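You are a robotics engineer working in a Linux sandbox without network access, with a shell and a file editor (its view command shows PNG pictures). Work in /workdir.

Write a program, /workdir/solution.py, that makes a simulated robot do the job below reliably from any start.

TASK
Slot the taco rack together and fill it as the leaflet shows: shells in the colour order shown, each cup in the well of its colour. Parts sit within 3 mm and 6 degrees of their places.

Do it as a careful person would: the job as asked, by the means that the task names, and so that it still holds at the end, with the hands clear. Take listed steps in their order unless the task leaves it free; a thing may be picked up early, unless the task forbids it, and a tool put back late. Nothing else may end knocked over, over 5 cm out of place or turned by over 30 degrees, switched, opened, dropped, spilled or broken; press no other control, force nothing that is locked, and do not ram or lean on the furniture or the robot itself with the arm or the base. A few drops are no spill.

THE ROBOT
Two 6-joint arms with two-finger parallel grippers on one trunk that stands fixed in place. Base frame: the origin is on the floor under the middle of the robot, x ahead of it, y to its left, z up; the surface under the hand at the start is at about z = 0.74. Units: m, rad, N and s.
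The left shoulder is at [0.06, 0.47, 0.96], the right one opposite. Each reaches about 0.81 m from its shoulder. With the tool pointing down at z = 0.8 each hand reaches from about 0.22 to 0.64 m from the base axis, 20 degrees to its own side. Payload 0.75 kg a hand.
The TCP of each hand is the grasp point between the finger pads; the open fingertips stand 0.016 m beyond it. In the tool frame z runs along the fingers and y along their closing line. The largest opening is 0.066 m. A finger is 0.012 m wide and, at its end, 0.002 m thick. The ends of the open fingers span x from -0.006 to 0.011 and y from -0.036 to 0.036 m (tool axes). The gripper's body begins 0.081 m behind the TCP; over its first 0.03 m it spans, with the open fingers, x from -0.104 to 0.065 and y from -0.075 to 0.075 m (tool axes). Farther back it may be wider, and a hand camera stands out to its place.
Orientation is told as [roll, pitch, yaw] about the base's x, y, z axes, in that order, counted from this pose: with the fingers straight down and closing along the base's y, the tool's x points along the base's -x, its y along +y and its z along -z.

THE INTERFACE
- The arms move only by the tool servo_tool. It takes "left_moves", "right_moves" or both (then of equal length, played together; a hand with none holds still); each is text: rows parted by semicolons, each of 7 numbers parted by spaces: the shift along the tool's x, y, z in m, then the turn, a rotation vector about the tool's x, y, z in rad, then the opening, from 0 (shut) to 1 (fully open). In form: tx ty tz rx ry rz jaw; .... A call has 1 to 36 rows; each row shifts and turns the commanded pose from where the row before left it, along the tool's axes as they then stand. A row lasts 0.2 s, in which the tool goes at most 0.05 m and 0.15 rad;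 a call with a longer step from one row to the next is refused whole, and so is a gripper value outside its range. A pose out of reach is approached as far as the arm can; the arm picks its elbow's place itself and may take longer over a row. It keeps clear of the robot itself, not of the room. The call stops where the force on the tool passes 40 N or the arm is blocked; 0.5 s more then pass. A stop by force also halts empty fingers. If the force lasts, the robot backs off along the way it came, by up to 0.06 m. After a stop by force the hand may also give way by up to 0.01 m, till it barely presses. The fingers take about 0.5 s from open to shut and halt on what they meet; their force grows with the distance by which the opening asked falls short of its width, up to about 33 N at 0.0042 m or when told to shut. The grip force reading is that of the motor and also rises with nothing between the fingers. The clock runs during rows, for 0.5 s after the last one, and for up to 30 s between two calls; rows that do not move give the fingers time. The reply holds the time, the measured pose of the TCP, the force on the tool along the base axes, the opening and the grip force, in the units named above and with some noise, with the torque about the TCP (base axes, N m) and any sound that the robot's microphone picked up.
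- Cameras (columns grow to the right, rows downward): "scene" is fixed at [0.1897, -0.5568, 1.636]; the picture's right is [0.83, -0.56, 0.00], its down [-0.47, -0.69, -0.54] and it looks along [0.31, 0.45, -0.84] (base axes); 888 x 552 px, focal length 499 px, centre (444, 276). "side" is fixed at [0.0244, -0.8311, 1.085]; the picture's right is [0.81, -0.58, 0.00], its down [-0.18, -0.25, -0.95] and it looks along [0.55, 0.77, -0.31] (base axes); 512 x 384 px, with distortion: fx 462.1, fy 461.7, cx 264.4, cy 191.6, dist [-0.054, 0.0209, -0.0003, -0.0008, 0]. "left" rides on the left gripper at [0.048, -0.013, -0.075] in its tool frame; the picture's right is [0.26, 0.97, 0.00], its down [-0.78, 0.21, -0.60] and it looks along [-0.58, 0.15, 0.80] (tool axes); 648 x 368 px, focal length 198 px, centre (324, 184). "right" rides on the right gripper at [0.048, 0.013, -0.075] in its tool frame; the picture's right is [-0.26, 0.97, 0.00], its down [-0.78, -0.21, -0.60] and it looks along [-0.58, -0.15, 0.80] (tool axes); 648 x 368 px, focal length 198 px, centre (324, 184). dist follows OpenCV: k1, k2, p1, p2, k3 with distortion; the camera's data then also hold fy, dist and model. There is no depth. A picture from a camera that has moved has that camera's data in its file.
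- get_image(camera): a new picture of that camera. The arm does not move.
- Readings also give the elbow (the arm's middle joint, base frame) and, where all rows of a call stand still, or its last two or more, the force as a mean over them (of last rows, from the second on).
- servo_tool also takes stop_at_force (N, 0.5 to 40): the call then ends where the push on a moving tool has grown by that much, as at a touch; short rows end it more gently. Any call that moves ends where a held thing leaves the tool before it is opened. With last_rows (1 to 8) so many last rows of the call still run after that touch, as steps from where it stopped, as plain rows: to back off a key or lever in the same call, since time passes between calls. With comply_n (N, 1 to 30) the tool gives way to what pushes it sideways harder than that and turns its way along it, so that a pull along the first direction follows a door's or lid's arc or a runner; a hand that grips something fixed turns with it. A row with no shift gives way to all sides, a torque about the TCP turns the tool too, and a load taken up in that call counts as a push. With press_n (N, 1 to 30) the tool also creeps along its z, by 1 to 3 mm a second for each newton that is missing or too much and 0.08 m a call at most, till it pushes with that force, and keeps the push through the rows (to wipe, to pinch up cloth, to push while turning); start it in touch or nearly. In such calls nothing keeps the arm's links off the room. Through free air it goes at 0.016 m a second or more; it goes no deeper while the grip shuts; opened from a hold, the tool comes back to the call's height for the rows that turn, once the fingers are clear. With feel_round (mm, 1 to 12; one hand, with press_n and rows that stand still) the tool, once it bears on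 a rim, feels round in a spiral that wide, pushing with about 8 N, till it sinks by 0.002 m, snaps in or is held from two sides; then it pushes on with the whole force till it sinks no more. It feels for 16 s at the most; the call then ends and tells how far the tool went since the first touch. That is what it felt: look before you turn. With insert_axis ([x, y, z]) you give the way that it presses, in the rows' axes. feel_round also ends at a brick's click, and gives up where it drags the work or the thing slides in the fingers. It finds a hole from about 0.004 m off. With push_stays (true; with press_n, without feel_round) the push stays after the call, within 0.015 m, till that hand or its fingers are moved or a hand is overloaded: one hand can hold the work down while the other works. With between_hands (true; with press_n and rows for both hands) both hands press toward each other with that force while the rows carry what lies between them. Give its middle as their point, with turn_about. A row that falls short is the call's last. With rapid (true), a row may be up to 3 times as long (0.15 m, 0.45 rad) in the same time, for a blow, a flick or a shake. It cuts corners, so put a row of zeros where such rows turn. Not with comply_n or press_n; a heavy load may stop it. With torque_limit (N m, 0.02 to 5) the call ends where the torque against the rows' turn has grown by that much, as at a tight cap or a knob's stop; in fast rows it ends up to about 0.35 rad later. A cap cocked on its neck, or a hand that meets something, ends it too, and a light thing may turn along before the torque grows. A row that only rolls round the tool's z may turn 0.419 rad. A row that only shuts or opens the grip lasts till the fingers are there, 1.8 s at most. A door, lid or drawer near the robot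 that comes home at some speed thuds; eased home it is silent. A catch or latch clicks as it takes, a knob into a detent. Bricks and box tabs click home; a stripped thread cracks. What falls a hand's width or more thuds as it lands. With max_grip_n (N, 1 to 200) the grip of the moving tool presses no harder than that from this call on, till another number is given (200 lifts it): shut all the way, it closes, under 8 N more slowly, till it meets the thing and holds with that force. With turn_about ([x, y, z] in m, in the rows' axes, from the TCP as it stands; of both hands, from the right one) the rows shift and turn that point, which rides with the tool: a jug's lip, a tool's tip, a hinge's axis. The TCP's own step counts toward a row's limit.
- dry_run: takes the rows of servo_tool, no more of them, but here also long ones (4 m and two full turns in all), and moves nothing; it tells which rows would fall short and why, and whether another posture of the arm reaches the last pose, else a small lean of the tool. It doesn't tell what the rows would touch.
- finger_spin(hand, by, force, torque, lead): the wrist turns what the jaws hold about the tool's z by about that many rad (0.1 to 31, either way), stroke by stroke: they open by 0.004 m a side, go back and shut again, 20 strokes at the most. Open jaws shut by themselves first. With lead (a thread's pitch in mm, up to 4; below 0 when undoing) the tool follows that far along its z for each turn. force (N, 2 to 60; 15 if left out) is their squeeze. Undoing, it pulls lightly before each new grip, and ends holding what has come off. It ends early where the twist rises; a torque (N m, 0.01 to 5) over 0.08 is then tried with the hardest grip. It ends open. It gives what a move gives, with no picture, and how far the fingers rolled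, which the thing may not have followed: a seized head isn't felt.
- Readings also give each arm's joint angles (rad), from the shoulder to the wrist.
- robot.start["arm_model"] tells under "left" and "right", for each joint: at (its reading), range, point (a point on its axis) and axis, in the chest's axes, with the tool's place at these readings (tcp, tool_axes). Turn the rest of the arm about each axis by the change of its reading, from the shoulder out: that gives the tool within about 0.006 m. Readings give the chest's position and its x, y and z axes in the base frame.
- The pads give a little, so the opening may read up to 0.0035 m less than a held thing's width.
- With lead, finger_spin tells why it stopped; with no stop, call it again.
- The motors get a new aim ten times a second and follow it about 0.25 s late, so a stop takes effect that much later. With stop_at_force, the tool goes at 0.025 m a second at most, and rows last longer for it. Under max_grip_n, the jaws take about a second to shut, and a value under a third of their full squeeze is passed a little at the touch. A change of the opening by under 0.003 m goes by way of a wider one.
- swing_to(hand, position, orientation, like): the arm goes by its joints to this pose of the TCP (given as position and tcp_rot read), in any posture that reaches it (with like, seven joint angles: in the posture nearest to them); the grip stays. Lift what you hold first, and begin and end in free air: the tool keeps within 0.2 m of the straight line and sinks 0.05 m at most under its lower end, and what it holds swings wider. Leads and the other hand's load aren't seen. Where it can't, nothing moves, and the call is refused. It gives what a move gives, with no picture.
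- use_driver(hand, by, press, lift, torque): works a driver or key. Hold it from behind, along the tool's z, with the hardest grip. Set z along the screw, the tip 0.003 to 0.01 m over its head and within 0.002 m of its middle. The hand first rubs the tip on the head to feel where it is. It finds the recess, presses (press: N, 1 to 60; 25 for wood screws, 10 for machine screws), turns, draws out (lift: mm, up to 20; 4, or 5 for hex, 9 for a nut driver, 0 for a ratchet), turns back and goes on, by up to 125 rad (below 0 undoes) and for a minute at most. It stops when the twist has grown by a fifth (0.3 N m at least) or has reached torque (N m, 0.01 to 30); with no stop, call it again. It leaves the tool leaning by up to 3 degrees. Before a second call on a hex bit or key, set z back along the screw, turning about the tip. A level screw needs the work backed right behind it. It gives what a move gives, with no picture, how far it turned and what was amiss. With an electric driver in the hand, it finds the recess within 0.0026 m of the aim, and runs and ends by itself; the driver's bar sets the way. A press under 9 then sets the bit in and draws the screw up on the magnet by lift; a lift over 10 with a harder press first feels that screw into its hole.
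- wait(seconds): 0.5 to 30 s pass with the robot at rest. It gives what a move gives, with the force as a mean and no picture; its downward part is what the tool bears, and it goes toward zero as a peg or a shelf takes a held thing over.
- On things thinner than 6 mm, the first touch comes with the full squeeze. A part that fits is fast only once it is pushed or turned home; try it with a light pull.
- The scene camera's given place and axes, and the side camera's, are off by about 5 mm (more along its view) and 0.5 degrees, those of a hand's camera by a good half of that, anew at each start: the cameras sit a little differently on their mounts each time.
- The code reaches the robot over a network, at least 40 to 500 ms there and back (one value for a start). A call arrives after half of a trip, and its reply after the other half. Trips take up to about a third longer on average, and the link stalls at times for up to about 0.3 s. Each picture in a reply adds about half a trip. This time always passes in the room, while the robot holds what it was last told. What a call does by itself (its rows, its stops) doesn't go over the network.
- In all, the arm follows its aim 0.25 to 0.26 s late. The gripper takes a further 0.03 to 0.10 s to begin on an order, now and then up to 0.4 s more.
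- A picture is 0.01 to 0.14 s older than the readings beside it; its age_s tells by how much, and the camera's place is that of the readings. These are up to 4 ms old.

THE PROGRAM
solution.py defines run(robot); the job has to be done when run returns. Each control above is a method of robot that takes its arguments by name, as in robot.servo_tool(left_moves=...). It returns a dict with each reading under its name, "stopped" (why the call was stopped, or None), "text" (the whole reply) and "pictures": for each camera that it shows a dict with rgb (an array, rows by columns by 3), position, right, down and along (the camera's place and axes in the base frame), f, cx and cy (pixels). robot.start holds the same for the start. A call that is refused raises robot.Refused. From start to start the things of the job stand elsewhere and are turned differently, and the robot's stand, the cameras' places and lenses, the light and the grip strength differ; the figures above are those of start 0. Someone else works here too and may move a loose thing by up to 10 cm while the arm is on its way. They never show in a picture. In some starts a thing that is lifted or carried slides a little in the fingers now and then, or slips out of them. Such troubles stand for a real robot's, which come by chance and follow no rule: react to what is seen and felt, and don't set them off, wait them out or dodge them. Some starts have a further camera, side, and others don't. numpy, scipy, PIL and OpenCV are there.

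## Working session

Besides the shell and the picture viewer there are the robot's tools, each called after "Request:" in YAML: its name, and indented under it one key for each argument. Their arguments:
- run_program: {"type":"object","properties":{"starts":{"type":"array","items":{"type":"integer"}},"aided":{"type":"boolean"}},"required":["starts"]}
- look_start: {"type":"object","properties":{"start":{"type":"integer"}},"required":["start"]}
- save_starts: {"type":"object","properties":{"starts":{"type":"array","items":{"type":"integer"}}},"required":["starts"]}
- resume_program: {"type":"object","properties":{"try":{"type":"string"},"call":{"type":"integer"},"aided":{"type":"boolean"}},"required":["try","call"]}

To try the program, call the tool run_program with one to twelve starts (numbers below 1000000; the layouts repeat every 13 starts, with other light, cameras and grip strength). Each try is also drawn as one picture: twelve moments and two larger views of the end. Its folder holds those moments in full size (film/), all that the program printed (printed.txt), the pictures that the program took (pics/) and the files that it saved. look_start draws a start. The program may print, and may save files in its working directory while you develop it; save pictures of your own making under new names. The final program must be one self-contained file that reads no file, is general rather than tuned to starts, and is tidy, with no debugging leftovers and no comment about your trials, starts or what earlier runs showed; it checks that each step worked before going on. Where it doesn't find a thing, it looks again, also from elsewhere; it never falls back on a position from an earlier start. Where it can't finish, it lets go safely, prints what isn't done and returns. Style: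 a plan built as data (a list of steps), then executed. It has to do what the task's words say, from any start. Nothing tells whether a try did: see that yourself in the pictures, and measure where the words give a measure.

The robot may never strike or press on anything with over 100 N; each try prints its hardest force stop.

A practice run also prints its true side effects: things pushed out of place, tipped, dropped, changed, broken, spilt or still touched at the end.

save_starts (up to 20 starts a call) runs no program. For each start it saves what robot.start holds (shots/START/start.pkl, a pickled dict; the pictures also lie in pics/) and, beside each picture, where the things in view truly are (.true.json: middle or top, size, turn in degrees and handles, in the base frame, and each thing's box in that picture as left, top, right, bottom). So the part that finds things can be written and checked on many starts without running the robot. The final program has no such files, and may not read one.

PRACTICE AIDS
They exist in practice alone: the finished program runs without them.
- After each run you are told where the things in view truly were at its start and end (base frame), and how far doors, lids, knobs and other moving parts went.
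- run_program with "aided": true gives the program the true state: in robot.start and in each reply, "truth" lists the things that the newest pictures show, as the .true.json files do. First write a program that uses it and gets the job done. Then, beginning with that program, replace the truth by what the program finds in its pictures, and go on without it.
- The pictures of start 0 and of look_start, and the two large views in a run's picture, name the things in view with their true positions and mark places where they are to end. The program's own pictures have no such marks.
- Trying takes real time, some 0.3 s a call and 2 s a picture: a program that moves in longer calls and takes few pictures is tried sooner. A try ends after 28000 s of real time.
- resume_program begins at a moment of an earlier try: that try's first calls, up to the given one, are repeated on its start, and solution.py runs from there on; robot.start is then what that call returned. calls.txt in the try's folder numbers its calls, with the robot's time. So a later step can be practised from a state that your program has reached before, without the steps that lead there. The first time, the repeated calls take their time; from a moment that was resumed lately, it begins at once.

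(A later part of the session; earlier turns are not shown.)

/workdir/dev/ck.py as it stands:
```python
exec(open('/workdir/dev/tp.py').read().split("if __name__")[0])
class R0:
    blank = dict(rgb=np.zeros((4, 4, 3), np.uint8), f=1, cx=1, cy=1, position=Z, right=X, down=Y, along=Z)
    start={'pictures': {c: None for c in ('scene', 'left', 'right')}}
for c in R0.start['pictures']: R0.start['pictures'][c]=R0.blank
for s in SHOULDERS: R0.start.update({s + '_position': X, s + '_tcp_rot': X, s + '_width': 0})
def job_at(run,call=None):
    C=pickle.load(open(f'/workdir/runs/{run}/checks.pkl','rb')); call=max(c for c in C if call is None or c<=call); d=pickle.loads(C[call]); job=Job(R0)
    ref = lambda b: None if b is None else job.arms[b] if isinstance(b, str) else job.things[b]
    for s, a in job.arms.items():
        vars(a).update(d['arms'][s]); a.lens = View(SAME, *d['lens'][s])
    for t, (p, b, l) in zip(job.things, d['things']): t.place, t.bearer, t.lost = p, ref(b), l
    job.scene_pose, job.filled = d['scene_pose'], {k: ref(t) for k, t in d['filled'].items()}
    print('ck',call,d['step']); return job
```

```bash
cd /workdir/dev; cat src/d_vision.py
```

```text
# ---------------------------------------------------------------- pictures

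TABLE_COLOUR = np.array([1.2, 1.0, 0.69])
# hue, its tolerance in degrees, and the saturations at which a tone begins and is certain
TONES = {'red': (0, 14, 0.15, 0.3), 'green': (115, 45, 0.1, 0.25), 'yellow': (42, 10, 0.55, 0.68),
         'orange': (17, 10, 0.55, 0.7), 'brick': (9, 12, 0.46, 0.58), 'wood': (21, 9, 0.1, 0.2),
         'table': (37, 10, 0.1, 0.2)}


def ramp(value, low, high):
    return np.clip((value - low) / (high - low), 0, 1)


def lookup(image, pixels):
    """The image's values at pixel positions of any array shape."""
    grid = (pixels - 0.5).astype(np.float32).reshape(len(pixels), -1, 2)
    values = cv2.remap(image, grid, None, cv2.INTER_LINEAR, borderMode=cv2.BORDER_REPLICATE)
    return values.reshape(pixels.shape[:-1] + image.shape[2:])


def camera_pose(data):
    axes = np.array([data['right'], data['down'], data['along']]).T
    u, _, v = np.linalg.svd(axes)
    return frame(data['position'], u @ v)


class View:
    """A camera's pose and lens, and what may hide things from it."""

    def __init__(self, pose, f, centre, size, blockers=()):
        self.pose, self.f, self.centre, self.size, self.blockers = pose, f, centre, size, list(blockers)
        self.slack = np.zeros((6, 0))

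    def tie_to(self, pose, slack):
        """Note that the view is placed by a body whose pose in it may be off by the slack."""
        self.slack = passed_on(slack, pose, SAME)

    def slack_at(self, pose):
        return passed_on(self.slack, SAME, pose)

    def project(self, points):
        local = carry(inverse(self.pose), points)
        return self.centre + self.f * local[..., :2] / np.maximum(local[..., 2:], 0.01)

    def frames(self, pixels, margin=0):
        return ((pixels > margin) & (pixels < self.size - margin)).all(-1)

    def shows(self, points, others=()):
        inside = self.frames(self.project(points), 4) & ((points - self.pose[:3, 3]) @ self.pose[:3, 2] > 0.02)
        inside[inside] = ~hidden(self.pose[:3, 3], points[inside], self.blockers + list(others))
        return inside

    def range_to(self, pose):
        return norm(pose[:3, 3] - self.pose[:3, 3])


class Picture(View):
    """A view with its white-balanced picture."""

    def __init__(self, data, pose, gain=(1, 1, 1), blockers=()):
        rgb = np.asarray(data['rgb'])
        super().__init__(pose, data['f'], np.array([data['cx'], data['cy']]), np.array(rgb.shape[1::-1]), blockers)
        if 'dist' in data:
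            lens = [np.array([[self.f, 0, data['cx']], [0, fy, data['cy']], [0, 0, 1]])
                    for fy in (data.get('fy', self.f), self.f)]
            rgb = cv2.undistort(rgb, lens[0], np.asarray(data['dist'], float), None, lens[1])
        rgb = rgb.astype(np.float32) / 255
        burnt = ramp(rgb.max(2, keepdims=True), 0.88, 0.98)
        self.rgb = rgb * (burnt + (1 - burnt) * np.float32(gain))
        self.maps = {}

    def table_gain(self):
        """The white balance that gives the table top its known colour."""
        spots = at_height(grid((0.22, 0.62), (-0.5, 0.45), 0.01), TABLE)
        colours = lookup(self.rgb, self.project(spots[self.shows(spots)]))
        colours = colours[(colours[:, 0] > 1.2 * colours[:, 2]) & (colours[:, 1] > 0.2) & (colours.max(1) < 0.9)]
        if len(colours) < 50:
            return np.ones(3)
        return TABLE_COLOUR / np.median(colours / colours[:, 1:2], 0)

    def tone(self, name, blur=0):
        """How much each pixel is of the named colour, from 0 to 1."""
        if (name, blur) not in self.maps:
            self.maps[name, blur] = cv2.GaussianBlur(self.tone(name), (0, 0), blur) if blur else self.classify(name)
        return self.maps[name, blur]

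    def classify(self, name):
        if 'planes' not in self.maps:
            smooth = cv2.GaussianBlur(self.rgb, (0, 0), 0.7)
            self.maps['planes'] = cv2.split(smooth) + cv2.split(cv2.cvtColor(smooth, cv2.COLOR_RGB2HSV))
        red, green, blue, hue, saturation, value = self.maps['planes']
        if name == 'dark':
            around = cv2.morphologyEx(value, cv2.MORPH_CLOSE, np.ones((17, 17)))
            return ramp(1 - value / (around + 0.01), 0.15, 0.45)
        if name == 'grey':
            grey = ramp(abs(red - blue) / (red + green + blue + 0.1), 0.11, 0.06) * ramp(value, 0.7, 0.5)
            return np.maximum(grey, ramp(value / np.percentile(value, 85), 0.6, 0.45).astype(np.float32))
        if name == 'salsa':
            return np.maximum(self.tone('red'), self.tone('brick'))
        if name == 'paper':
            return ramp(saturation, 0.32, 0.22) * ramp(value / np.median(value), 0.5, 0.7)
        if name == 'teal':
            return ramp((green - red) / (green + 0.03), 0.02, 0.13) * ramp((blue - red) / (green + 0.03), -0.27, -0.12)
        if name == 'purple':
            return (ramp((blue - green) / (green + 0.03), -0.04, 0.05) * ramp((red - green) / (green + 0.03), 0, 0.1)
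                    * ramp(red / (blue + 0.01), 1.5, 1.25))
        middle, tolerance, faint, full = TONES[name]
        return (ramp(abs(wrap(hue - middle, 360)), 1.3 * tolerance, 0.7 * tolerance)
                * ramp(saturation, faint, full) * ramp(saturation * value, 0.02, 0.045)).astype(np.float32)


# ---------------------------------------------------------------- fitting shapes to pictures

GROWTH = (-0.3, 0.4)
SHAPE_ERROR = 0.8 * MM

Marks = namedtuple('Marks', 'point along out tone outline solid')
Fit = namedtuple('Fit', 'pose support count slack')


def visible_marks(picture, parts, pose, others=(), pitch=3.0):
    """The marks of a rigid group of parts, (shape, place in the group), that the picture should show."""
    bodies = [(shape, pose @ place) for shape, place in parts]
    found = []
    eye = picture.pose[:3, 3]
    for (shape, place), (_, body) in zip(parts, bodies):
        sight = carry(inverse(body), eye) - shape.point
        left, right = (sight * shape.left).sum(1) > 0, (sight * shape.right).sum(1) > 0
        index = np.flatnonzero((left != right) | (left & shape.crease))
        points = carry(body, shape.point[index])
        lengths = np.linalg.norm(picture.project(carry(body, shape.point[index] + shape.along[index]))
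                                 - picture.project(points), axis=1)
        keep = np.diff(np.floor(np.cumsum(np.minimum(lengths / pitch, 1))), prepend=0) > 0
        keep[keep] = picture.shows(points[keep], bodies + list(others))
        alike = [other for other in (*bodies, *others) if other[0].colour == shape.colour and other[1] is not body]
        if shape.colour and alike:
            keep[keep] = ~hidden(eye, 3 * carry(body, (shape.point + MM * shape.out)[index[keep]]) - 2 * eye, alike)
        index = index[keep]
        found.append((carry(place, shape.point[index]), unit(shape.along[index]) @ place[:3, :3].T,
                      shape.out[index] @ place[:3, :3].T, shape.tone[index],
                      (left != right)[index] | shape.painted[index], ~shape.painted[index]))
    return Marks(*(np.concatenate(column) for column in zip(*found)))


def cast(picture, marks, pose):
    """Where the marks fall in the picture, and their outward normals there."""
    pixels = picture.project(carry(pose, marks.point))
    along = unit(picture.project(carry(pose, marks.point + 0.2 * MM * marks.along)) - pixels)
    normals = along[:, ::-1] * [1, -1]
    out = picture.project(carry(pose, marks.point + 0.2 * MM * marks.out)) - pixels
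    return pixels, normals * np.where((normals * out).sum(1, keepdims=True) < 0, -1, 1)


def contrast(picture, marks, pixels, normals, reach):
    """How much more each outline mark has its colour just inside than just outside; pixels may hold many guesses."""
    scores = np.zeros(pixels.shape[:-1])
    for name in set(marks.tone[marks.outline]):
        chosen = marks.outline & (marks.tone == name)
        image, at, step = picture.tone(name, reach * 0.6), pixels[..., chosen, :], normals[chosen] * reach
        inner, outer = lookup(image, at - step), lookup(image, at + step)
        scores[..., chosen] = inner - outer if name != 'dark' else lookup(image, at) - lookup(image, at + 3 * step)
    return scores * picture.frames(pixels)


def search(picture, parts, pose, slack, others=(), rng=None, reaches=(6, 5, 4, 3, 2, 2, 1.5, 1.5)):
    """A rough fit by colour: guesses drawn within the slack close in on the best outline."""
    rng, slack = rng or np.random.default_rng(0), slack_of(slack @ slack.T)
    mean, spread = np.zeros(6), np.eye(6)
    for reach in reaches:
        here = nudged(pose, slack @ mean)
        marks = visible_marks(picture, parts, here, others, pitch=6.0)
        if marks.outline.sum() < 5:
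            return here
        guesses = mean + rng.standard_normal((500, len(mean))) @ spread.T
        steps = guesses @ slack.T
        offsets = marks.point @ pose[:3, :3].T
        angles = np.linalg.norm(steps[:, 3:], axis=1)[:, None, None] + 1e-9
        axes = steps[:, None, 3:] / angles
        swing = np.cross(axes, offsets)
        points = offsets + np.sin(angles) * swing + (1 - np.cos(angles)) * np.cross(axes, swing)
        pixels = picture.project(points + pose[:3, 3] + steps[:, None, :3])
        scores = contrast(picture, marks, pixels, cast(picture, marks, here)[1], reach).sum(1) / marks.outline.sum()
        best = guesses[np.argsort(0.004 * (guesses ** 2).sum(1) - scores)[:25]]
        mean = best[:10].mean(0)
        spread = np.linalg.cholesky(np.cov(best.T) * 1.2 + 0.15 * spread @ spread.T)
    return nudged(pose, slack @ mean)


def edge_offsets(picture, marks, pixels, normals, reach):
    """How far along its normal each mark's edge lies in the picture, and how clear it is."""
    offsets = np.arange(-reach - 2, reach + 2.1, 0.5)
    line = pixels[:, None] + normals[:, None] * offsets[:, None]
    across = normals[:, None, ::-1] * [1, -1]
    colour = sum(lookup(picture.rgb, line + across * k) for k in (-1, 0, 1)) / 3
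    slope = colour[:, 2:] - colour[:, :-2]
    shading = (slope * unit(colour[:, 1:-1] + 0.01)).sum(2)
    strength = np.sqrt(np.maximum(6 * (slope ** 2).sum(2) - 5.8 * shading ** 2, 0))
    strength /= colour.mean((1, 2))[:, None] + 0.1
    favour = np.ones_like(strength)
    for name in set(marks.tone[marks.outline]):
        chosen = marks.outline & (marks.tone == name)
        tone = lookup(picture.tone(name), line[chosen])
        drop = np.pad(tone[:, :-6] - tone[:, 6:], ((0, 0), (2, 2)), 'edge')
        favour[chosen] = (0.3 + ramp(drop, -0.1, 0.6)) * ((shading[chosen] > 0) if name == 'dark' else drop > -0.2)
    peaks = (strength[:, 1:-1] >= strength[:, :-2]) & (strength[:, 1:-1] > strength[:, 2:])
    score = (np.sqrt(strength) * favour)[:, 1:-1] * peaks * np.exp(-0.5 * (offsets[2:-2] / reach) ** 2)
    rows, best = np.arange(len(pixels)), score.argmax(1) + 1
    before, peak, after = (strength[rows, best + k] for k in (-1, 0, 1))
    shift = np.clip(0.25 * (before - after) / np.minimum(before - 2 * peak + after, -1e-6), -0.3, 0.3)
    return offsets[best + 1] + shift, ramp(peak, 0.015, 0.08) * np.minimum(favour[rows, best], 1) * peaks[rows, best - 1]


def coloured(picture, marks, pixels, normals):
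    """Which marks have their colour close inside them."""
    found = np.ones(len(pixels), bool)
    for name in set(marks.tone) - {'dark'}:
        chosen = marks.tone == name
        inside = pixels[chosen, None] - normals[chosen, None] * np.array([[1], [2.5], [5]])
        found[chosen] = lookup(picture.tone(name), inside).max(1) > 0.15
    return found


def leverage(view, marks, pose):
    """For each mark: how many pixels a step of the pose moves it across its edge, and how far it can be trusted.

    Blur and glare eat into a silhouette, so a seventh unknown tells by how many pixels it has grown.
    """
    pixels, normals = cast(view, marks, pose)
    points = carry(pose, marks.point)
    depths = (points - view.pose[:3, 3]) @ view.pose[:3, 2]
    pull = np.c_[normals * view.f, -(normals * (pixels - view.centre)).sum(1)] / depths[:, None]
    pull = pull @ view.pose[:3, :3].T
    trust = np.where(marks.outline, 1, 0.3) / (1 + (SHAPE_ERROR * np.linalg.norm(pull, axis=1)) ** 2 * marks.solid)
    return np.c_[pull, np.cross(points - pose[:3, 3], pull), marks.outline & marks.solid], trust


def stiffness_of(slack):
    """How firmly a prior holds the seven unknowns of a fit."""
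    stiffness = np.eye(7) / GROWTH[1] ** 2
    stiffness[:6, :6] = np.linalg.inv(slack @ slack.T + 1e-10 * np.eye(6))
    return stiffness


def refine(picture, parts, prior, slack, start=None, others=(), reaches=(5, 4, 3, 2, 2, 1.5)):
    """A fine fit to the picture's edges; the prior pose may be off by the columns of slack."""
    pose, growth, stiffness = prior if start is None else start, GROWTH[0], stiffness_of(slack)
    for reach in reaches:
        marks = visible_marks(picture, parts, pose, others)
        if len(marks.point) < 8:
            return Fit(pose, 0.0, 0, slack)
        slopes, sureness = leverage(picture, marks, pose)
        offsets, weights = edge_offsets(picture, marks, *cast(picture, marks, pose), reach)
        step, scale = np.r_[np.zeros(6), growth], max(0.5, reach / 3)
        for _ in range(4):
            trust = sureness * weights / (1 + ((offsets - slopes @ step) / scale) ** 2) ** 2
            normal = (slopes.T * trust) @ slopes + stiffness
            step = np.linalg.solve(normal, slopes.T @ (trust * offsets) + stiffness @ np.r_[gap(pose, prior), GROWTH[0]])
        pose, growth = nudged(pose, step[:6]), step[6]
    agrees = (abs(offsets - slopes @ step) < 1.0) & (weights > 0.2) & coloured(picture, marks, *cast(picture, marks, pose))
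    agrees = agrees[marks.outline]
    return Fit(pose, float(agrees.mean()) if len(agrees) else 0.0, int(agrees.sum()), slack_of(np.linalg.inv(normal)[:6, :6]))


def foresee(view, shape, pose, slack, others):
    """The fit that a picture of the view would give."""
    marks = visible_marks(view, [(shape, SAME)], pose, others, pitch=6.0)
    if len(marks.point) < 8:
        return Fit(pose, 0.0, 0, slack)
    slopes, trust = leverage(view, marks, pose)
    return Fit(pose, 1.0, len(trust), slack_of(np.linalg.inv((slopes.T * trust) @ slopes + stiffness_of(slack))[:6, :6]))


def weighed(view, prior, slack, fit):
    """A thing's own share of a fit, of which the rest is put down to the slack in the view's place."""
    spread, both = slack @ slack.T, np.c_[slack, view.slack_at(prior)]
    share = spread @ np.linalg.inv(both @ both.T + 1e-10 * np.eye(6))
    left = slack_of(spread - share @ spread + share @ fit.slack @ (share @ fit.slack).T)
    return fit._replace(pose=nudged(prior, share @ gap(prior, fit.pose)), slack=left)


def locate(picture, parts, prior, slack, others=(), reach=3):
    """The best of several fits near a prior pose: one from there, with a reach in pixels, and two from searches."""
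    rng, reaches = np.random.default_rng(0), (3, 2.5, 2, 2, 1.5, 1.5)
    fits = [refine(picture, parts, prior, slack, None, others, (*range(reach, 3, -1), *reaches))]
    fits += [refine(picture, parts, prior, slack, search(picture, parts, prior, slack, others, rng), others, reaches)
             for _ in range(2)]
    return max(fits, key=lambda fit: fit.count * fit.support)


def clipped(polygon, near=0.015):
    """What is left of a polygon, in a camera's frame, ahead of that camera."""
    kept = []
    for a, b in zip(polygon, np.roll(polygon, -1, 0)):
        if a[2] > near:
            kept.append(a)
        if (a[2] > near) != (b[2] > near):
            kept.append(a + (b - a) * (near - a[2]) / (b[2] - a[2]))
    return np.array(kept)


def silhouette(view, bodies):
    mask = np.zeros(view.size[::-1], np.uint8)
    for shape, pose in bodies:
        triangles = carry(inverse(view.pose) @ pose, shape.triangles)
        ahead = (triangles[..., 2] > 0.015).sum(1)
        for polygon in [*triangles[ahead == 3], *map(clipped, triangles[ahead % 3 > 0])]:
            pixels = view.centre + view.f * polygon[:, :2] / polygon[:, 2:]
            cv2.fillConvexPoly(mask, np.round((pixels - 0.5) * 4).astype(np.int32), 1, shift=2)
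    return mask


def likeness(picture, parts, pose, others=()):
    """How well the parts' colours fill their silhouette and end there, from 0 to 1; what is hidden doesn't count."""
    whole = silhouette(picture, [(shape, pose @ place) for shape, place in parts if len(shape.tone)])
    tone = np.max([picture.tone(name) for shape, _ in parts for name in set(shape.tone) - {'dark'}], axis=0)
    nearer = [body for body in others if picture.range_to(body[1]) < picture.range_to(pose) and body[0] is not BOARD]
    plain = [(shape, pose @ place) for shape, place in parts if not len(shape.tone)]
    shown = silhouette(picture, picture.blockers + nearer + plain) == 0
    rim = max(2, int(0.12 * np.sqrt(whole.sum())))
    around = cv2.dilate(whole, np.ones((2 * rim + 1,) * 2)) > whole
    inside = tone[shown & (whole > 0)]
    return float(inside.sum() / (len(inside) + tone[shown & around].sum() + 0.15 * whole.sum() + 1))


def rough_guesses(picture, parts, rest, period, key, region):
    """Scored poses of the parts in one rest, with their key point wherever the region shows its colour."""
    tone, point = key
    bare = View(picture.pose, picture.f, picture.centre, picture.size)
    seeds = at_height(region, carry(rest, point)[2])
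    pixels = picture.project(seeds)
    seeds = seeds[(lookup(picture.tone(tone, 1.0), pixels) > 0.25) & picture.frames(pixels)]
    cells = np.unique(np.floor(seeds / 0.1), axis=0, return_inverse=True)[1].ravel()
    for cell in set(cells):
        middle = seeds[cells == cell].mean(0)
        shifts = seeds[cells == cell] - middle
        reach = float(np.clip(np.round(4 * MM * picture.f / norm(middle - picture.pose[:3, 3])), 2, 7))
        for yaw in np.arange(*period, 0.012 / max(shape.radius for shape, _ in parts)):
            pose = flat(0, 0, 0, yaw) @ rest
            pose[:3, 3] += middle - carry(pose, point)
            marks = visible_marks(bare, parts, pose, pitch=2 * reach)
            if marks.outline.sum() >= 8:
                pixels = picture.project(carry(pose, marks.point) + shifts[:, None])
                scores = contrast(picture, marks, pixels, cast(picture, marks, pose)[1], reach).sum(1)
                yield scores.max() / (marks.outline.sum() + 5), frame(shifts[scores.argmax()]) @ pose


def spot(picture, parts, rests, key, region, others=(), most=5):
    """(merit, pose) of the likeliest places of the parts in a region, each in one of the rests (pose, yaw range)."""
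    guesses = [guess for rest, period in rests for guess in rough_guesses(picture, parts, rest, period, key, region)]
    found, tried = [], []
    for score, pose in sorted(guesses, key=lambda guess: -guess[0]):
        if len(found) == most or score < 0.05:
            break
        if all(norm(pose[:3, 3] - other[:3, 3]) > 0.03 or abs(pose[:3, 2] @ other[:3, 2]) < 0.9 for other in tried):
            tried.append(pose)
            slack = freedom(pose, frame(pose[:3, 3]), [5 * MM, 5 * MM, 2 * MM, 0.3 * DEG, 0.3 * DEG, 5 * DEG])
            rough = search(picture, parts, pose, slack, others, reaches=(3, 2, 2, 1.5, 1.5))
            fit = refine(picture, parts, pose, slack, rough, others, reaches=(2, 2, 1.5))
            found.append((np.sqrt(fit.support * likeness(picture, parts, fit.pose, others)), fit.pose))
    return found
```

```bash
cd /workdir/dev; cat src/f_things.py; cat sv.py; cat sw.py
```

```text
# ---------------------------------------------------------------- the things, and how each is held and set in

TIP = np.array([3, 0, 14.5]) * MM
STANDING = frame(Z * TABLE)
SHELL_JAWS, RACKED_JAWS, CRADLE = 0.045, 0.041, 0.0322
ROCKER = 0.037  # how far over its sole lies the point that a hanging shell levels itself about
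HALF_TURNS = flat(0, 0, 0, np.array([0, np.pi]))

# tool: where the hand goes to take the thing; held: where it is once the thing has settled between the pads
Grips = namedtuple('Grips', 'tool held cost')
# way: poses of a part in its seat's frame; gate: the height that it must have sunk below at their end
Stage = namedtuple('Stage', 'way gate')
# way: poses of the tool in a shell's frame; jaws, closed: the opening before and on the way; after: where the shell ends
Tug = namedtuple('Tug', 'way jaws closed after cost')


@dataclass(eq=False)
class Kind:
    name: str
    shape: Shape
    key: tuple  # a colour, and a point that shows it
    twins: np.ndarray  # the turns that leave it looking the same
    grips: Grips = None
    jaws: float = OPEN  # the opening to take it with
    release: float = OPEN  # the opening to let it go with
    widths: tuple = (0, 0)  # between which the opening reads while it is held
    hover: np.ndarray = None  # where it is lined up, in its seat's frame
    stages: tuple = ()
    stands: bool = False  # whether it may be put down on the table
    cradle: float = 0.0  # the opening at which it hangs between the fingers, if it must not be squeezed
    play: tuple = (2, 0.6, 2, 1.2, 3, 0.8)  # how far it may be off in the fingers, in mm and degrees on its own axes
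    leeway: float = 4 * MM  # how far off it may seem once it has sunk into a seat, most of which leave it no play
    reach: int = 3  # within how many pixels of where they should be its edges are first sought

    def __post_init__(self):
        self.points = spread_over(self.shape, max(0.015, self.shape.radius / 8))
        self.sole = self.shape.corners[self.shape.corners[:, 2] < 0.1 * MM]
        self.middle = (self.shape.corners.min(0) + self.shape.corners.max(0)) / 2

    def height(self, pose):
        """How high its sole is at a pose: at the highest, or in the middle if it hangs free to level itself."""
        return pose[2, 3] if self.cradle else carry(pose, self.sole)[:, 2].max()

    def landing(self, pose):
        """The pose that counts for setting it down: what hangs can't be levelled by the hand, but levels itself."""
        return flat(*pose[:3, 3], yaw_of(pose)) @ frame(-X * ROCKER * pose[2, 0]) if self.cradle else pose


@dataclass(eq=False)
class Seat:
    name: str
    kind: Kind
    place: np.ndarray  # in the board's frame


class Thing:
    """A thing whose place is told in the frame of its bearer: another thing, an arm, or (None) the room."""

    def __init__(self, kind, place=frame((9, 0, TABLE)), bearer=None):
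        self.kind, self.place, self.bearer, self.lost = kind, place, bearer, bearer is None

    @property
    def pose(self):
        return self.place if self.bearer is None else self.bearer.pose @ self.place

    @property
    def body(self):
        return self.kind.shape, self.pose

    @property
    def root(self):
        return self.bearer.root if isinstance(self.bearer, Thing) else self

    def put(self, pose, bearer):
        self.place, self.bearer = pose if bearer is None else inverse(bearer.pose) @ pose, bearer


def level(pose):
    return flat(*pose[:2, 3], TABLE, yaw_of(pose))


def pinch(point, tilt, heading=0.0):
    """The tool's pose with its fingertips at a point, closing across the heading."""
    return pointing(point, heading, tilt) @ frame(-TIP)


def squared(place):
    """A held thing's place in the tool frame, put midway between the pads and parallel to them."""
    across = place[:3, 1]
    return frame(place[:3, 3] * (1, 0, 1), turn(np.cross(across, Y * np.sign(across[1]))) @ place[:3, :3])


def collect(choices):
    return Grips(*map(np.array, zip(*choices)))


def plate_grips():
    return collect((pinch((0, 0, 0.026), tilt * DEG),) * 2 + (((tilt - 10) / 30) ** 2,) for tilt in range(-20, 41, 10))


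def cup_grips():
    return collect((pointing((0, 0, 0.033), 0, tilt * DEG),) * 2 + (((tilt - 10) / 25) ** 2,) for tilt in range(0, 41, 10))


def cradling(tilt, along=0.0):
    """A shell is brittle. The fingers close loosely round it, and as they rise its flared rims lodge between them."""
    rims = np.array([-6.8 if tilt else 2.5, 0, -2]) * MM
    held = pointing((along, 0, 0.061 - 7 * along ** 2), 0, tilt * DEG) @ frame(-rims)
    return raised(held, -15 * MM), held


def shell_grips():
    return collect((*cradling(tilt), (tilt / 18) ** 2) for tilt in (0, 12, 24, 35, 42, 48))


def shell_tugs():
    """Ways to bring a far shell nearer: one open finger swings it round by its end, or it is drawn along the table."""
    bites = {0: 0.012, 20: 0.012, 40: 0.012, 55: 0.008}  # for each skew, how far the finger goes past the shell's end
    for end, wall, skew, tilt in itertools.product(HALF_TURNS, (1, -1), bites, (20, 33, 40, 46)):
        heading = wall * skew * DEG
        tool = flat(-0.068, wall * 0.010, 0.008, heading) @ pinch((bites[skew], wall * (0.009 - OPEN / 2), 0), tilt * DEG)
        entry, stroke = about(Z, heading) @ X * -0.016, about(Z, 0.4 * heading) @ Y * -wall * 0.055
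        swung = flat(0.05, 0, 0, wall * (22 - skew / 8) * DEG) @ frame(X * (skew / 4000 - 0.05))
        way = frame([entry, *np.outer((0, 0.5, 1, 0.85), stroke)]) @ tool
        yield Tug(end @ way, OPEN, OPEN, end @ swung @ end, cost=(skew / 35) ** 2)
    for end, tilt in itertools.product(HALF_TURNS, (35, 42, 48)):
        way = frame([(0, 0, 0), (0, 0, 0.02), (-0.06, 0, 0.02), (-0.06, 0, 0.003)]) @ cradling(tilt, -0.02)[0]
        yield Tug(end @ way, SHELL_JAWS, CRADLE, end @ frame(X * -0.06) @ end, cost=0)


def board_pinches():
    """(tool, opening, cost) of the pinches on the web between the wells and on the walls round them."""
    walls = [(0.1285, 0, 0, 0.050, 0.5)]
    for side in (1, -1):
        walls += [(0.1613, 0.035 * side, np.pi / 2, 0.040, 1), (0.1285, 0.066 * side, 0, 0.038, 1)]
    for (x, y, heading, jaws, cost), flip, tilt in itertools.product(walls, (0, np.pi), np.array([-15, 0, 15, 30, 40]) * DEG):
        point = carry(flat(x, y, 10 * MM + 5 * MM * abs(np.sin(tilt)), heading + flip), X * 3 * MM * np.tan(tilt))
        yield pinch(point, tilt, heading=heading + flip), jaws, cost + (tilt / 0.5) ** 2


def over(height, across=0.0, lean=0.0):
    """A pose near a seat, in mm and degrees."""
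    return frame((0, across * MM, height * MM), about(X, -lean * DEG))


def shell_kind(tone):
    return Kind(f'{tone} shell', make_shell(tone), (tone, (0, 0, 0.03)), HALF_TURNS, shell_grips(), SHELL_JAWS, 0.038,
                (CRADLE - 1.6 * MM, CRADLE + 1.4 * MM), over(38), (Stage([over(9)], 0.016), Stage([over(-4)], 0.004)),
                stands=True, cradle=CRADLE, play=(3, 0.8, 4, 2, 4, 1.5), leeway=2.5 * MM, reach=7)


def cup_kind(tone, glaze):
    return Kind(f'{tone} cup', make_cup(glaze), (tone, (0, 0, 0.035)), flat(0, 0, 0, np.arange(24) * 15 * DEG), cup_grips(),
                OPEN, 0.064, (0.044, 0.060), over(14), (Stage([over(-5)], 0.004),), stands=True)


BOARD_KIND = Kind('board', BOARD, ('red', (*WELLS['red'], 0.015)), SAME[None])
HOLDER_KIND = Kind('holder', HOLDER, ('orange', (0, -0.0175, 0.04)), SAME[None])
LEAFLET_KIND = Kind('leaflet', LEAFLET, ('paper', (0.066, 0, 0.13)), SAME[None])
TURNTABLE_KIND = Kind('turntable', TURNTABLE, ('wood', (0, 0.088, 0.014)), SAME[None])
# A foot comes down leaning, with one edge in its slot, and is pushed to the slot's far side before it is set upright.
FOOT_KIND = Kind('cross foot', FOOT, ('orange', (0, 0, 0.02)), HALF_TURNS, plate_grips(), 0.022, 0.018, (0.002, 0.008),
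                 over(14, -1.8, 4), (Stage([over(4, -1.8, 4), over(3, 3.2, 4), over(0, 1.5), over(-5)], 0.0038),))
RAIL_KIND = Kind('notched rail', RAIL, ('teal', (0, 0, 0.01)), HALF_TURNS, plate_grips(), 0.022, 0.018, (0.002, 0.008),
                 over(42), (Stage([over(23)], 0.030), Stage([over(5)], 0.011), Stage([over(-4)], 0.004)))
YELLOW_SHELL, PURPLE_SHELL = shell_kind('yellow'), shell_kind('purple')
RED_CUP, GREEN_CUP = cup_kind('red', 'salsa'), cup_kind('green', 'green')
BOARD_PINCHES = list(board_pinches())
SHELL_TUGS = list(shell_tugs())

HOLDER_STOCK = [(FOOT_KIND, -0.0525), (FOOT_KIND, -0.0175), (RAIL_KIND, 0.0175), (RAIL_KIND, 0.0525)]
LOOSE_STOCK = [YELLOW_SHELL, YELLOW_SHELL, PURPLE_SHELL, PURPLE_SHELL, RED_CUP, GREEN_CUP]

# The leaflet's steps, as places in the board's frame. Bays count from the end without wells.
SEATS = [
    Seat('the outer cross foot', FOOT_KIND, flat(SLOTS[0], 0, 0.011, np.pi / 2)),
    Seat('the inner cross foot', FOOT_KIND, flat(SLOTS[1], 0, 0.011, np.pi / 2)),
    Seat('the first rail', RAIL_KIND, flat(-0.036, -0.0304, 0.018, 0)),
    Seat('the second rail', RAIL_KIND, flat(-0.036, 0.0304, 0.018, 0)),
    Seat('a yellow shell in bay 1', YELLOW_SHELL, flat(-0.111, 0, 0.032, np.pi / 2)),
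    Seat('a yellow shell in bay 3', YELLOW_SHELL, flat(-0.011, 0, 0.032, np.pi / 2)),
    Seat('a purple shell in bay 2', PURPLE_SHELL, flat(-0.061, 0, 0.032, np.pi / 2)),
    Seat('a purple shell in bay 4', PURPLE_SHELL, flat(0.039, 0, 0.032, np.pi / 2)),
    Seat('the red cup', RED_CUP, flat(*WELLS['red'], 0.011, 0)),
    Seat('the green cup', GREEN_CUP, flat(*WELLS['green'], 0.011, 0)),
]
RACK_SEATS, FILLING_SEATS = SEATS[:4], SEATS[4:]


def seat_for(thing):
    return next(seat for seat in SEATS if seat.kind is thing.kind)


def misplacement(kind, place, seat_place):
    """How far a part's middle is from its seat's, and by what angle it is turned from it."""
    off = inverse(seat_place) @ place
    angle = lean_of(off) if len(kind.twins) > 2 else min(norm(turn_of((off @ twin)[:3, :3])) for twin in kind.twins)
    return norm(carry(off, kind.middle) - kind.middle), angle
"""variants of the seated measurement"""
exec(open('/workdir/dev/sc.py').read())
import types,copy
RACK=[(s.kind.shape,s.place) for s in RACK_SEATS]
def prep(c,rng,mode):
    v=c['views'][-1]; job=Job.__new__(Job); job.things=[Thing(KINDS[n],p) for n,p in v['things']]; job.board=job.things[0]
    for t in job.things[1:]: t.put(t.pose,job.board)
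    th=job.things[v['thing']]; P=cp(c); b=job.board.pose; plates=[t for t in job.things if t.kind in(FOOT_KIND,RAIL_KIND)]
    for p,w in zip(P,c['views']):
        hand=p.pose@inverse(drawn_mount(w['camera'])); slack=np.c_[freedom(b,b,NEARLY),freedom(b,hand,[.7*MM]*3+[.25*DEG]*3)*1.5]
        st=b@frame(rng.normal(0,1e-3,3)*(1,1,.5))
        if mode=='board': a=refine(p,[(BOARD,SAME)],st,slack,None,job.bodies(job.board))
        else:
            a=refine(p,[(BOARD,SAME)]+RACK,st,slack,None,job.bodies(job.board,*plates))
            if mode=='then': a=refine(p,[(BOARD,SAME)],st,slack,a.pose,job.bodies(job.board),(2,2,1.5,1.5))
        good=a.support>.55 and a.count>25
        if good: p.pose=b@inverse(a.pose)@p.pose
        p.tie_to(b,a.slack if good else slack)
    seat=next(s for s in SEATS if s.name==c['seat'])
    off=inverse(seat.place)@th.place; th.place=seat.place@flat(*(off[:2,3]+rng.normal(0,1,2)*(1.5e-3,.7e-3)),0,yaw_of(off))
    return job,th,P,seat
def vA(job,th,P):
    for _ in range(2): f=job.measure(th,P,freedom(th.pose,th.pose,SEATED))
    return f.pose
def indep(job,th,P,free,sizes=(4*MM,2*MM,1e-5,2*DEG,1e-4,1*DEG),rounds=1):
    pose=th.pose
    for _ in range(rounds):
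        slack=freedom(pose,pose,sizes); W=np.zeros((2,2)); s=np.zeros(2)
        for p in P:
            f=refine(p,[(th.kind.shape,SAME)],pose,np.c_[slack,p.slack_at(pose)*free],None,job.bodies(th),(7,6,5,4,3,2.5,2,2,1.5,1.5))
            if f.support>.4 and f.count>15:
                u=np.c_[f.slack,p.slack_at(pose)][:2]; w=np.linalg.inv(u@u.T); W+=w; s+=w@(carry(f.pose,th.kind.middle)-carry(pose,th.kind.middle))[:2]
        if W.any(): pose=frame(np.r_[np.linalg.solve(W,s),0])@pose
    return pose
VAR=dict(A=vA,B=lambda *a:indep(*a,0),B2=lambda *a:indep(*a,0,rounds=2),C=lambda *a:indep(*a,1))
if len(sys.argv)>2: exec(open(sys.argv[2]).read())
O=[]
for i,c in enumerate(scases()[int(sys.argv[1])::2]):
    if abs(c['true']).max()>5 or c['when']=='review' and i%2: continue
    for mode in globals().get('MODES',('board','then')):
        job,th,P,seat=prep(c,np.random.default_rng(i),mode); pl=th.place
        for k,f in VAR.items():
            th.place=pl; q=f(job,th,P); O.append((c['run'],c['call'],c['when'],mode+k,(carry(inverse(job.board.pose)@q,seat.kind.middle)-seat.place[:3,3])[:2]*1e3-c['true']))
pickle.dump(O,open('/tmp/sv_%s.pkl'%sys.argv[1],'wb'))
import pickle,numpy as np
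np.set_printoptions(linewidth=200,suppress=True,precision=2)
O=pickle.load(open('/tmp/sv_0.pkl','rb'))+pickle.load(open('/tmp/sv_1.pkl','rb')); rms=lambda a:np.sqrt((np.array(a)**2).mean(0))
for k in dict.fromkeys(x[3] for x in O):
    print('%-10s'%k,*['%s %s max %.1f |'%(w[0],rms(e),abs(e[:,1]).max()) for w in (('held',),('after',),('close','review')) for e in [np.array([x[4] for x in O if x[3]==k and x[2] in w])]])
import sys
for k in sys.argv[1:]:
    for w in (('held',),('after',),('close','review')):
        e=np.array([x[4] for x in O if x[3]==k and x[2] in w]); print(k,w,np.percentile(abs(e[:,0]),[50,68,90,95]),np.percentile(abs(e[:,1]),[50,68,90,95]))
    print(' '.join('%s:%d%s%s'%(x[0],x[1],x[2][0],x[4].round(1)) for x in O if x[3]==k and abs(x[4][1])>1.9))
```

```bash
cd /workdir/dev; cat hook.py; cat ps.py; cat build.sh; cat ed.py
```

```text
# ---------------------------------------------------------------- development harness
import pickle, time, traceback, builtins
np.set_printoptions(linewidth=220, suppress=True, precision=1)
LOG, NOTES, CALLS, STATE, VIEWS = [], [], [0], {'truth': [], 'clock': 0, 'job': None}, []
STOP_AFTER = None


def note(*a):
    NOTES.append('[%d %.0fs] ' % (CALLS[0], STATE['clock']) + ' '.join(('%.2f' % x) if isinstance(x, float) else str(x) for x in a))


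def print(*a):
    note('PRINT', *a); builtins.print(*a)


class Spy:
    def __init__(s, robot):
        s.robot, s.start, s.Refused = robot, robot.start, robot.Refused
        LOG.append(('start', {}, robot.start))

    def __getattr__(s, name):
        def call(**k):
            r = getattr(s.robot, name)(**k)
            CALLS[0] += 1
            STATE['clock'] = r.get('clock', STATE['clock'])
            if name == 'get_image': STATE['truth'] = r.get('truth') or []
            if r.get('stopped'): note('STOPPED', r['stopped'])
            for l in r['text'].split('\n'):
                if 'sound' in l or 'heard' in l: note('SOUND', l)
            keep = dict(r)
            if r.get('pictures'):
                keep['pictures'] = {c: {**d, 'rgb': cv2.imencode('.png', np.asarray(d['rgb']))[1]} for c, d in r['pictures'].items()}
            LOG.append((name, k, keep))
            return r
        return call


TRUE_NAME = {'board': 'taco board', 'holder': 'slotted holder', 'yellow shell': 'taco shell', 'purple shell': 'taco shell',
             'red cup': 'salsa cup', 'green cup': 'guacamole cup'}


def tpose(t):
    y = t['yaw'] * DEG + (np.pi / 2 if t['name'] in ('cross foot', 'taco shell', 'slotted holder') else 0)
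    return flat(*t['centre'], y)


def versus(thing, pose=None):
    """estimate minus truth, in the thing's axes"""
    pose = thing.pose if pose is None else pose
    c = pose @ frame(thing.kind.middle)
    ts = [t for t in STATE['truth'] if t['name'] == TRUE_NAME.get(thing.kind.name, thing.kind.name)]
    if not ts: return 'T?'
    t = min(ts, key=lambda t: norm(c[:3, 3] - t['centre']))
    d = (c[:3, 3] - t['centre']) @ c[:3, :3]
    return 'T%s y%.0f t%s' % (np.round(d * 1e3).astype(int), wrap(yaw_of(c) - yaw_of(tpose(t)), np.pi) / DEG * (len(thing.kind.twins) < 3), t['tilt'])


def show(step):
    return '%s%s' % (step[:3] * 1e3, step[3:] / DEG)


def spy_on(owner, name, after, before=None):
    inner = getattr(owner, name) if not isinstance(owner, dict) else owner[name]
    def outer(*a, **k):
        token = before(*a, **k) if before else None
        r = inner(*a, **k)
        after(r, token, *a, **k)
        return r
    if isinstance(owner, dict): owner[name] = outer
    else: setattr(owner, name, outer)


def snap(job, picture, thing, tag):
    pictures = picture if isinstance(picture, list) else [picture]
    for p in pictures:
        VIEWS.append(dict(call=p.call, camera=p.camera, pose=p.pose.copy(), gain=p.gain_, tag=tag, thing=job.things.index(thing),
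                          blockers=[([k for k, s in NAMED.items() if s is sh][0], q) for sh, q in p.blockers],
                          things=[(t.kind.name, t.pose.copy()) for t in job.things]))


NAMED = {'f1': FINGERS[1], 'f-1': FINGERS[-1], 'palm': PALM, 'wrist': WRIST, 'link': LINK, 'trunk': TRUNK[0]}
G_ = globals()
nothing = lambda *a, **k: None
def tagpic(r, _, arm):
    r.call, r.camera, r.gain_ = CALLS[0], arm.side, arm.gain
spy_on(Arm, 'look', tagpic)
spy_on(Job, '__init__', lambda r, _, job, robot: STATE.update(job=job))
spy_on(Bench, 'candidates', lambda r, _, job, pic, th, *a: note('  cand', th.kind.name, ' | '.join('%.2f %s %s' % (m, np.round(p[:2, 3] * 100).astype(int), versus(th, p)) for m, p in sorted(r, key=lambda o: -o[0]) if m > .2)))
spy_on(Bench, 'fit_near', lambda r, _, job, arm, pic, th, guess, *a: note('  fit', arm.side[0], th.kind.name, 'merit', float(r[0]), 'sup', r[1].support, r[1].count, show(gap(guess, r[1].pose)), versus(th, r[1].pose)))
spy_on(Bench, 'sight', lambda r, _, job, arm, pic, th, *a, **k: snap(job, pic, th, 'sight'))
spy_on(Bench, 'anchor', lambda r, old, job, arm, pic: r or note('  anchor failed', arm.side))
def after_measure(r, old, job, th, pics, slack):
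    snap(job, pics, th, 'measure')
    near = min((s for s in SEATS if s.kind is th.kind), key=lambda s: norm((job.board.pose @ s.place)[:3, 3] - th.pose[:3, 3]))
    off = min((gap(SAME, inverse(job.board.pose @ near.place @ tw) @ th.pose) for tw in th.kind.twins), key=lambda g: norm(g[3:]))
    note('  meas', th.kind.name, len(pics), 'sup', float(r.support), 'sig', float(norm(r.slack[:2]) * 1e3), 'd', show(gap(SAME, inverse(old) @ th.place)), ('seat ' + show(off)) if norm(off[:3]) < .08 else '', versus(th), 'B', versus(job.board))
spy_on(Bench, 'measure', after_measure, lambda job, th, *a: th.place)
spy_on(Arm, 'settle', lambda r, c, arm, pose, *a: note('  settle', arm.side[0], CALLS[0] - c, show(gap(pose, arm.pose)), 'bias', show(arm.bias)), lambda *a: CALLS[0])
spy_on(Job, 'tug', nothing, lambda job, th, side, tug: note('tug', th.kind.name, side, th.pose[:2, 3] * 100, yaw_of(th.pose) / DEG, 'tilt', np.arccos(-tug.way[0][2, 2]) / DEG, 'draw' * (tug.closed < OPEN)))
spy_on(Arm, 'swing', nothing, lambda arm, p: note('swing', arm.side))
spy_on(Arm, 'set_jaws', lambda r, _, arm, w, **k: w in (0, CRADLE) and note('  shut', arm.width * 1e3, show(gap(arm.goal, arm.pose))))
spy_on(G_, 'find_mount', lambda r, _, side, *a: note('mount', side, float(r[1]), show(gap(drawn_mount(side), r[0]))))
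spy_on(G_, 'find_offsets', lambda r, _, s, b: len(s) % 5 or note('offsets', r[0]['left'] * 1e3, r[0]['right'] * 1e3, r[2]))
spy_on(G_, 'plan_haul', lambda r, _, *a: note('haul', r and (round(float(r.cost), 1), r.way[-1][:2, 3] * 100, round(yaw_of(r.way[-1]) / DEG), r.side, r.pinch[1:], int(r.steps), [t.kind.name for t in r.in_the_way])))
spy_on(Job, 'pick', nothing, lambda job, th, c: note('pick', th.kind.name, c.side, 'cost', float(c.cost), 'grip', int(c.grip), th.pose[:2, 3] * 100))
spy_on(Job, 'put_down', nothing, lambda job, arm, th, p: note('put down', th.kind.name, p[:2, 3] * 100))
spy_on(Job, 'let_go', nothing, lambda job, arm, th, p: note('let go'))
spy_on(Job, 'lower', lambda r, *a: note('lowered', r), lambda *a: note('lower'))
spy_on(Bench, 'watch', lambda r, _, job, arm, th, pose, *a: note('watch', r, 'range', norm((arm.pose @ arm.mount)[:3, 3] - pose[:3, 3]), carry(inverse(pose), (arm.pose @ arm.mount)[:3, 3]) * 100))
CHECKS, RESUME = {}, None
def checkpoint(job, step):
    ref = lambda b: None if b is None else b.side if isinstance(b, Arm) else job.things.index(b)
    CHECKS[CALLS[0]] = pickle.dumps(dict(step=step.name, call=CALLS[0], scene_pose=job.scene_pose,
        arms={s: {k: v for k, v in vars(a).items() if k not in ('robot', 'lens')} for s, a in job.arms.items()},
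        lens={s: (a.lens.f, a.lens.centre, a.lens.size) for s, a in job.arms.items()},
        things=[(t.place, ref(t.bearer), t.lost) for t in job.things], filled={k: ref(t) for k, t in job.filled.items()}))
def restore(job, d):
    ref = lambda b: None if b is None else job.arms[b] if isinstance(b, str) else job.things[b]
    for s, a in job.arms.items():
        vars(a).update(d['arms'][s]); a.lens = View(SAME, *d['lens'][s])
    for t, (p, b, l) in zip(job.things, d['things']): t.place, t.bearer, t.lost = p, ref(b), l
    job.scene_pose, job.filled = d['scene_pose'], {k: ref(t) for k, t in d['filled'].items()}
    LOG.extend([LOG[0]] * d['call']); CALLS[0] = d['call']
    job.overview()
def before_step(job, step, *a):
    if RESUME and not CHECKS: restore(job, RESUME)
    STATE['step'] = step
    checkpoint(job, step)
    note('STEP', step.name)
    if STOP_AFTER is not None and STOP_AFTER in STATE.get('last', ''): raise SystemExit
    STATE['last'] = step.name
spy_on(Job, 'sits', lambda r, _, job, th, seat, *a, **k: note('SITS', seat.name, r))
spy_on(Job, 'recover', lambda r, _, job, **k: (checkpoint(job, STATE['step']), note('RECOVERED')))
spy_on(Job, 'set_in', nothing, lambda job, *a: (checkpoint(job, STATE['step']), note('SET_IN')))
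spy_on(G_, 'carry_out', nothing, before_step)
real_run = run


def end_state(spy):
    truth = spy.get_image(camera='scene').get('truth')
    if not truth: return
    boards = [t for t in truth if t['name'] == 'taco board']
    if not boards: return builtins.print('END no board')
    B = flat(*boards[0]['centre'][:2], TABLE, boards[0]['yaw'] * DEG)
    if STATE['job'] and abs(wrap(yaw_of(B) - yaw_of(STATE['job'].board.pose))) > 2: B = B @ HALF_TURNS[1]
    out = []
    for seat in SEATS:
        c = carry(seat.place, seat.kind.middle)
        ts = [t for t in truth if t['name'] == TRUE_NAME.get(seat.kind.name, seat.kind.name)]
        if not ts: out.append('?'); continue
        t = min(ts, key=lambda t: norm(carry(inverse(B), t['centre']) - c))
        d = (carry(inverse(B), t['centre']) - c) * 1e3
        y = wrap(yaw_of(tpose(t)) - yaw_of(B @ seat.place), np.pi) / DEG * (len(seat.kind.twins) < 3)
        out.append('--' if norm(d) > 30 else '%.0f,%.0f,%.0f' % tuple(d) + ('y%.0f' % y if abs(y) > 2.5 else '') + ('t%d' % t['tilt'] if t['tilt'] > 2 else '') + '!' * (norm(d) > 3 or abs(y) > 6 or t['tilt'] > 6))
    print('END ' + ' '.join(out).replace('-0', '0'))


def run(robot):
    t = time.time()
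    try:
        spy = Spy(robot)
        if RESUME:
            del PLAN[:[s.name for s in PLAN].index(RESUME['step'])]
            blank = dict(rgb=np.zeros((4, 4, 3), np.uint8), f=1, cx=1, cy=1, position=Z, right=X, down=Y, along=Z)
            spy.start = {'pictures': {c: blank for c in ('scene', 'left', 'right')}}
            for s in SHOULDERS: spy.start.update({s + '_position': X, s + '_tcp_rot': X, s + '_width': 0})
        real_run(spy)
        end_state(spy)
    except SystemExit:
        pass
    except Exception:
        note(traceback.format_exc())
        builtins.print(traceback.format_exc()[-500:])
    import resource
    note('wall %.0f cpu %.0f MB %d' % (time.time() - t, time.process_time(), resource.getrusage(0).ru_maxrss // 1024))
    builtins.print(NOTES[-1])
    if not G_.get('REPLAY'):
        pickle.dump(LOG, open('log.pkl', 'wb'))
        pickle.dump(VIEWS, open('views.pkl', 'wb'))
        pickle.dump(CHECKS, open('checks.pkl', 'wb'))
        open('notes.txt', 'w').write('\n'.join(NOTES) + '\n')
"""plan-only simulator: python ps.py LEVEL n...   (n%13 = layout; LEVEL 0 plain, 1 shaken, 2 strongly shaken)"""
exec(open('/workdir/dev/ck.py').read())
import builtins
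TT={0:(52,-61),1:(52,-67),2:(53,-67),3:(53.5,-58),4:(52,-59),5:(51,-64),6:(52,-51),7:(51,-61),8:(53,-66),9:(53,-63),10:(52,-62),11:(57,-47),12:(53,-61)}
LEV=int(sys.argv[1]); T=[]; rng=None; VERB=len(sys.argv)==3
def ev(s):
    T.append(s)
    if VERB: builtins.print(s,flush=True)
def print(*a): ev('!'+' '.join(map(str,a))[:90]+'!')
xy=lambda p:'(%.0f,%.0f,%.0f)'%(p[0,3]*100,p[1,3]*100,yaw_of(p)/DEG)
def shake(p,mm,deg): return flat(*(p[:2,3]+rng.normal(0,mm*MM,2)),TABLE,yaw_of(p)+rng.normal(0,deg*DEG))
def send(a,aims): a.joints=joints_for(a.side,a.goal)
def jaws(a,w,wait=True):
    a.jaw=w/OPEN; a.width=w if w else a.grab
def swing(a,p): a.goal=p; a.on_track=True; send(a,0)
Arm.send,Arm.set_jaws,Arm.swing=send,jaws,swing; Arm.look=lambda a:None; Arm.settle=lambda a,p,*k:a.shift(p); Arm.relax=lambda a:None
Job.survey=lambda j,*a:None; Job.calibrate=lambda j:j.withdraw(); Job.holds=lambda *a:True; Job.measure_load=lambda *a:.9; Job.measure=lambda *a:None; Job.sits=lambda *a,**k:True
Job.pictures_of_rack=lambda *a:[]; Job.close_look=lambda *a:[]
Job.sight=lambda j,*a,**k:np.zeros(6)
class Sc:
    def tone(s,*a): return np.ones((4,4),np.float32)
    def project(s,p): return np.full(p.shape[:-1]+(2,),2.)
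    def shows(s,p): return np.ones(len(p),bool)
def watch(j,arm,thing,pose,bodies=()): j.park(arm); return True
Job.watch=watch
def lower(j,arm,thing,w,place):
    for st in thing.kind.stages:
        for o in st.way: arm.shift(j.tool_for(thing,place@o))
    arm.shift(j.tool_for(thing,place@nudged(SAME,rng.normal(0,1,6)*(.001,.0005,0,0,0,.01))))
    c=awkwardness(arm.side,arm.goal[None],thing.kind.release,j.surroundings(thing))[0]
    ev('>%.0f'%c); return True
Job.lower=lower
def wrapm(name,before=None,after=None):
    f=getattr(Job,name)
    def g(j,*a,**k):
        if before: before(j,*a)
        r=f(j,*a,**k)
        if after: after(j,*a)
        return r
    setattr(Job,name,g)
def short(t): return t.kind.name[0]+t.kind.name.split()[1][0]
def bpick(j,t,c): j.arms[c.side].grab=np.mean(t.kind.widths); ev('%s:%s%d/%.0f'%(short(t),c.side[0].upper(),c.grip,c.cost)); N['lift']+=t.kind.cradle>0; N['worst']=max(N['worst'],c.cost)
def apick(j,t,c): t.place=t.place@nudged(SAME,rng.normal(0,1,6)*(.0015,0,.0015,0,.02,0))
wrapm('pick',bpick,apick)
def aput(j,a,t,p): t.place=shake(t.place,2,1.5); ev('put'+xy(t.pose))
wrapm('put_down',None,aput)
def atug(j,t,s,g): t.place=shake(t.place,3,3); ev(('DRAW' if g.closed<OPEN else 'TUG')+xy(t.pose)); N['tug']+=1
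wrapm('tug',None,atug)
def bpull(j,h): j.arms[h.side].grab=.02
def apull(j,h): j.board.place=shake(j.board.place,4,1.5); ev('HAUL%s%d'%(h.side[0].upper(),h.steps)+xy(j.board.pose)); N['haul']+=1
wrapm('pull',bpull,apull)
def fits(j,t):
    o=[x.body for x in j.things if x.root is not t]
    return clearance(carry(t.pose,t.kind.points),o)>.012 and .24<t.pose[0,3]<.78
def setup(j,n):
    b,h,l,p=world(n%13); j.scene=Sc()
    for t,s in zip([j.board,j.holder,j.bystanders[1]],(b,h,l)): t.place,t.lost=s.place,False
    j.bystanders[0].place,j.bystanders[0].lost=flat(*np.array(TT[n%13])/100,TABLE,0),False
    sh=[x.place for x in p[4:8]]; rng.shuffle(sh)
    for t,s in zip(j.parts[4:],sh+[x.place for x in p[8:]]): t.place,t.lost=s,False
    for t in [j.board,j.holder]+j.parts[4:]:
        P=t.place
        for k in range(30):
            t.place=shake(P,*[(3,1),(10,6),(25,15 if t in(j.board,j.holder) else 40)][LEV])
            if fits(j,t): break
        else: t.place=P
    for a in j.arms.values(): a.goal=pointing((.35,.2*a.sign,1.),0); a.on_track=True; a.width=OPEN; send(a,0)
PLAN[0]=Step("cal",Job.withdraw); R0.Refused=KeyError; _i=Job.__init__
for n in map(int,sys.argv[2:]):
    rng=np.random.default_rng(n); T.clear(); N=dict(lift=0,tug=0,haul=0,worst=0); t0=time.time()
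    Job.__init__=lambda j,r:(_i(j,r),setup(j,n),globals().update(J=j))[0]
    run(R0); ok='is built' in T[-1]; tr=sum(x[0]=='!' for x in T)-1
    builtins.print(n,n%13,"OK" if ok else "FAIL","trouble",tr,*["%s %d"%kv for kv in N.items()],"maxleave",max([float(x[1:]) for x in T if x[0]==">"]+[0]),"%.0fs"%(time.time()-t0),*(["\n   "," ".join(k for k,g in itertools.groupby(T[:-1]))[:700]] if tr or not ok or N["haul"]>4 or N["lift"]>8 else []),flush=True)
import resource; builtins.print("peak MB", resource.getrusage(resource.RUSAGE_SELF).ru_maxrss//1024)
#!/bin/bash
cd /workdir/dev
if [ "$1" = final ]; then cat src/*.py > ../solution.py; else cat src/*.py hook.py "$@" > ../solution.py; fi
python -m py_compile ../solution.py && wc -l ../solution.py; rm -rf ../__pycache__
def ed(f,*pairs):
    p='/workdir/dev/'+(f if '/' in f or f.endswith('.py') else 'src/'+{'a':'a_geo','b':'b_shape','c':'c_kit','d':'d_vision','e':'e_arm','f':'f_things','g':'g_plan','h':'h_bench','i':'i_job'}[f]+'.py')
    s=open(p).read()
    for a,b in zip(pairs[::2],pairs[1::2]):
        if isinstance(a,tuple):
            assert s.count(a[0])==1,(f,a[0],s.count(a[0])); i=s.index(a[0]); j=s.index(a[1],i+1) if a[1] else len(s); s=s[:i]+b+s[j:]
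        else:
            assert s.count(a)==1,(f,a,s.count(a)); s=s.replace(a,b)
    open(p,'w').write(s)
```

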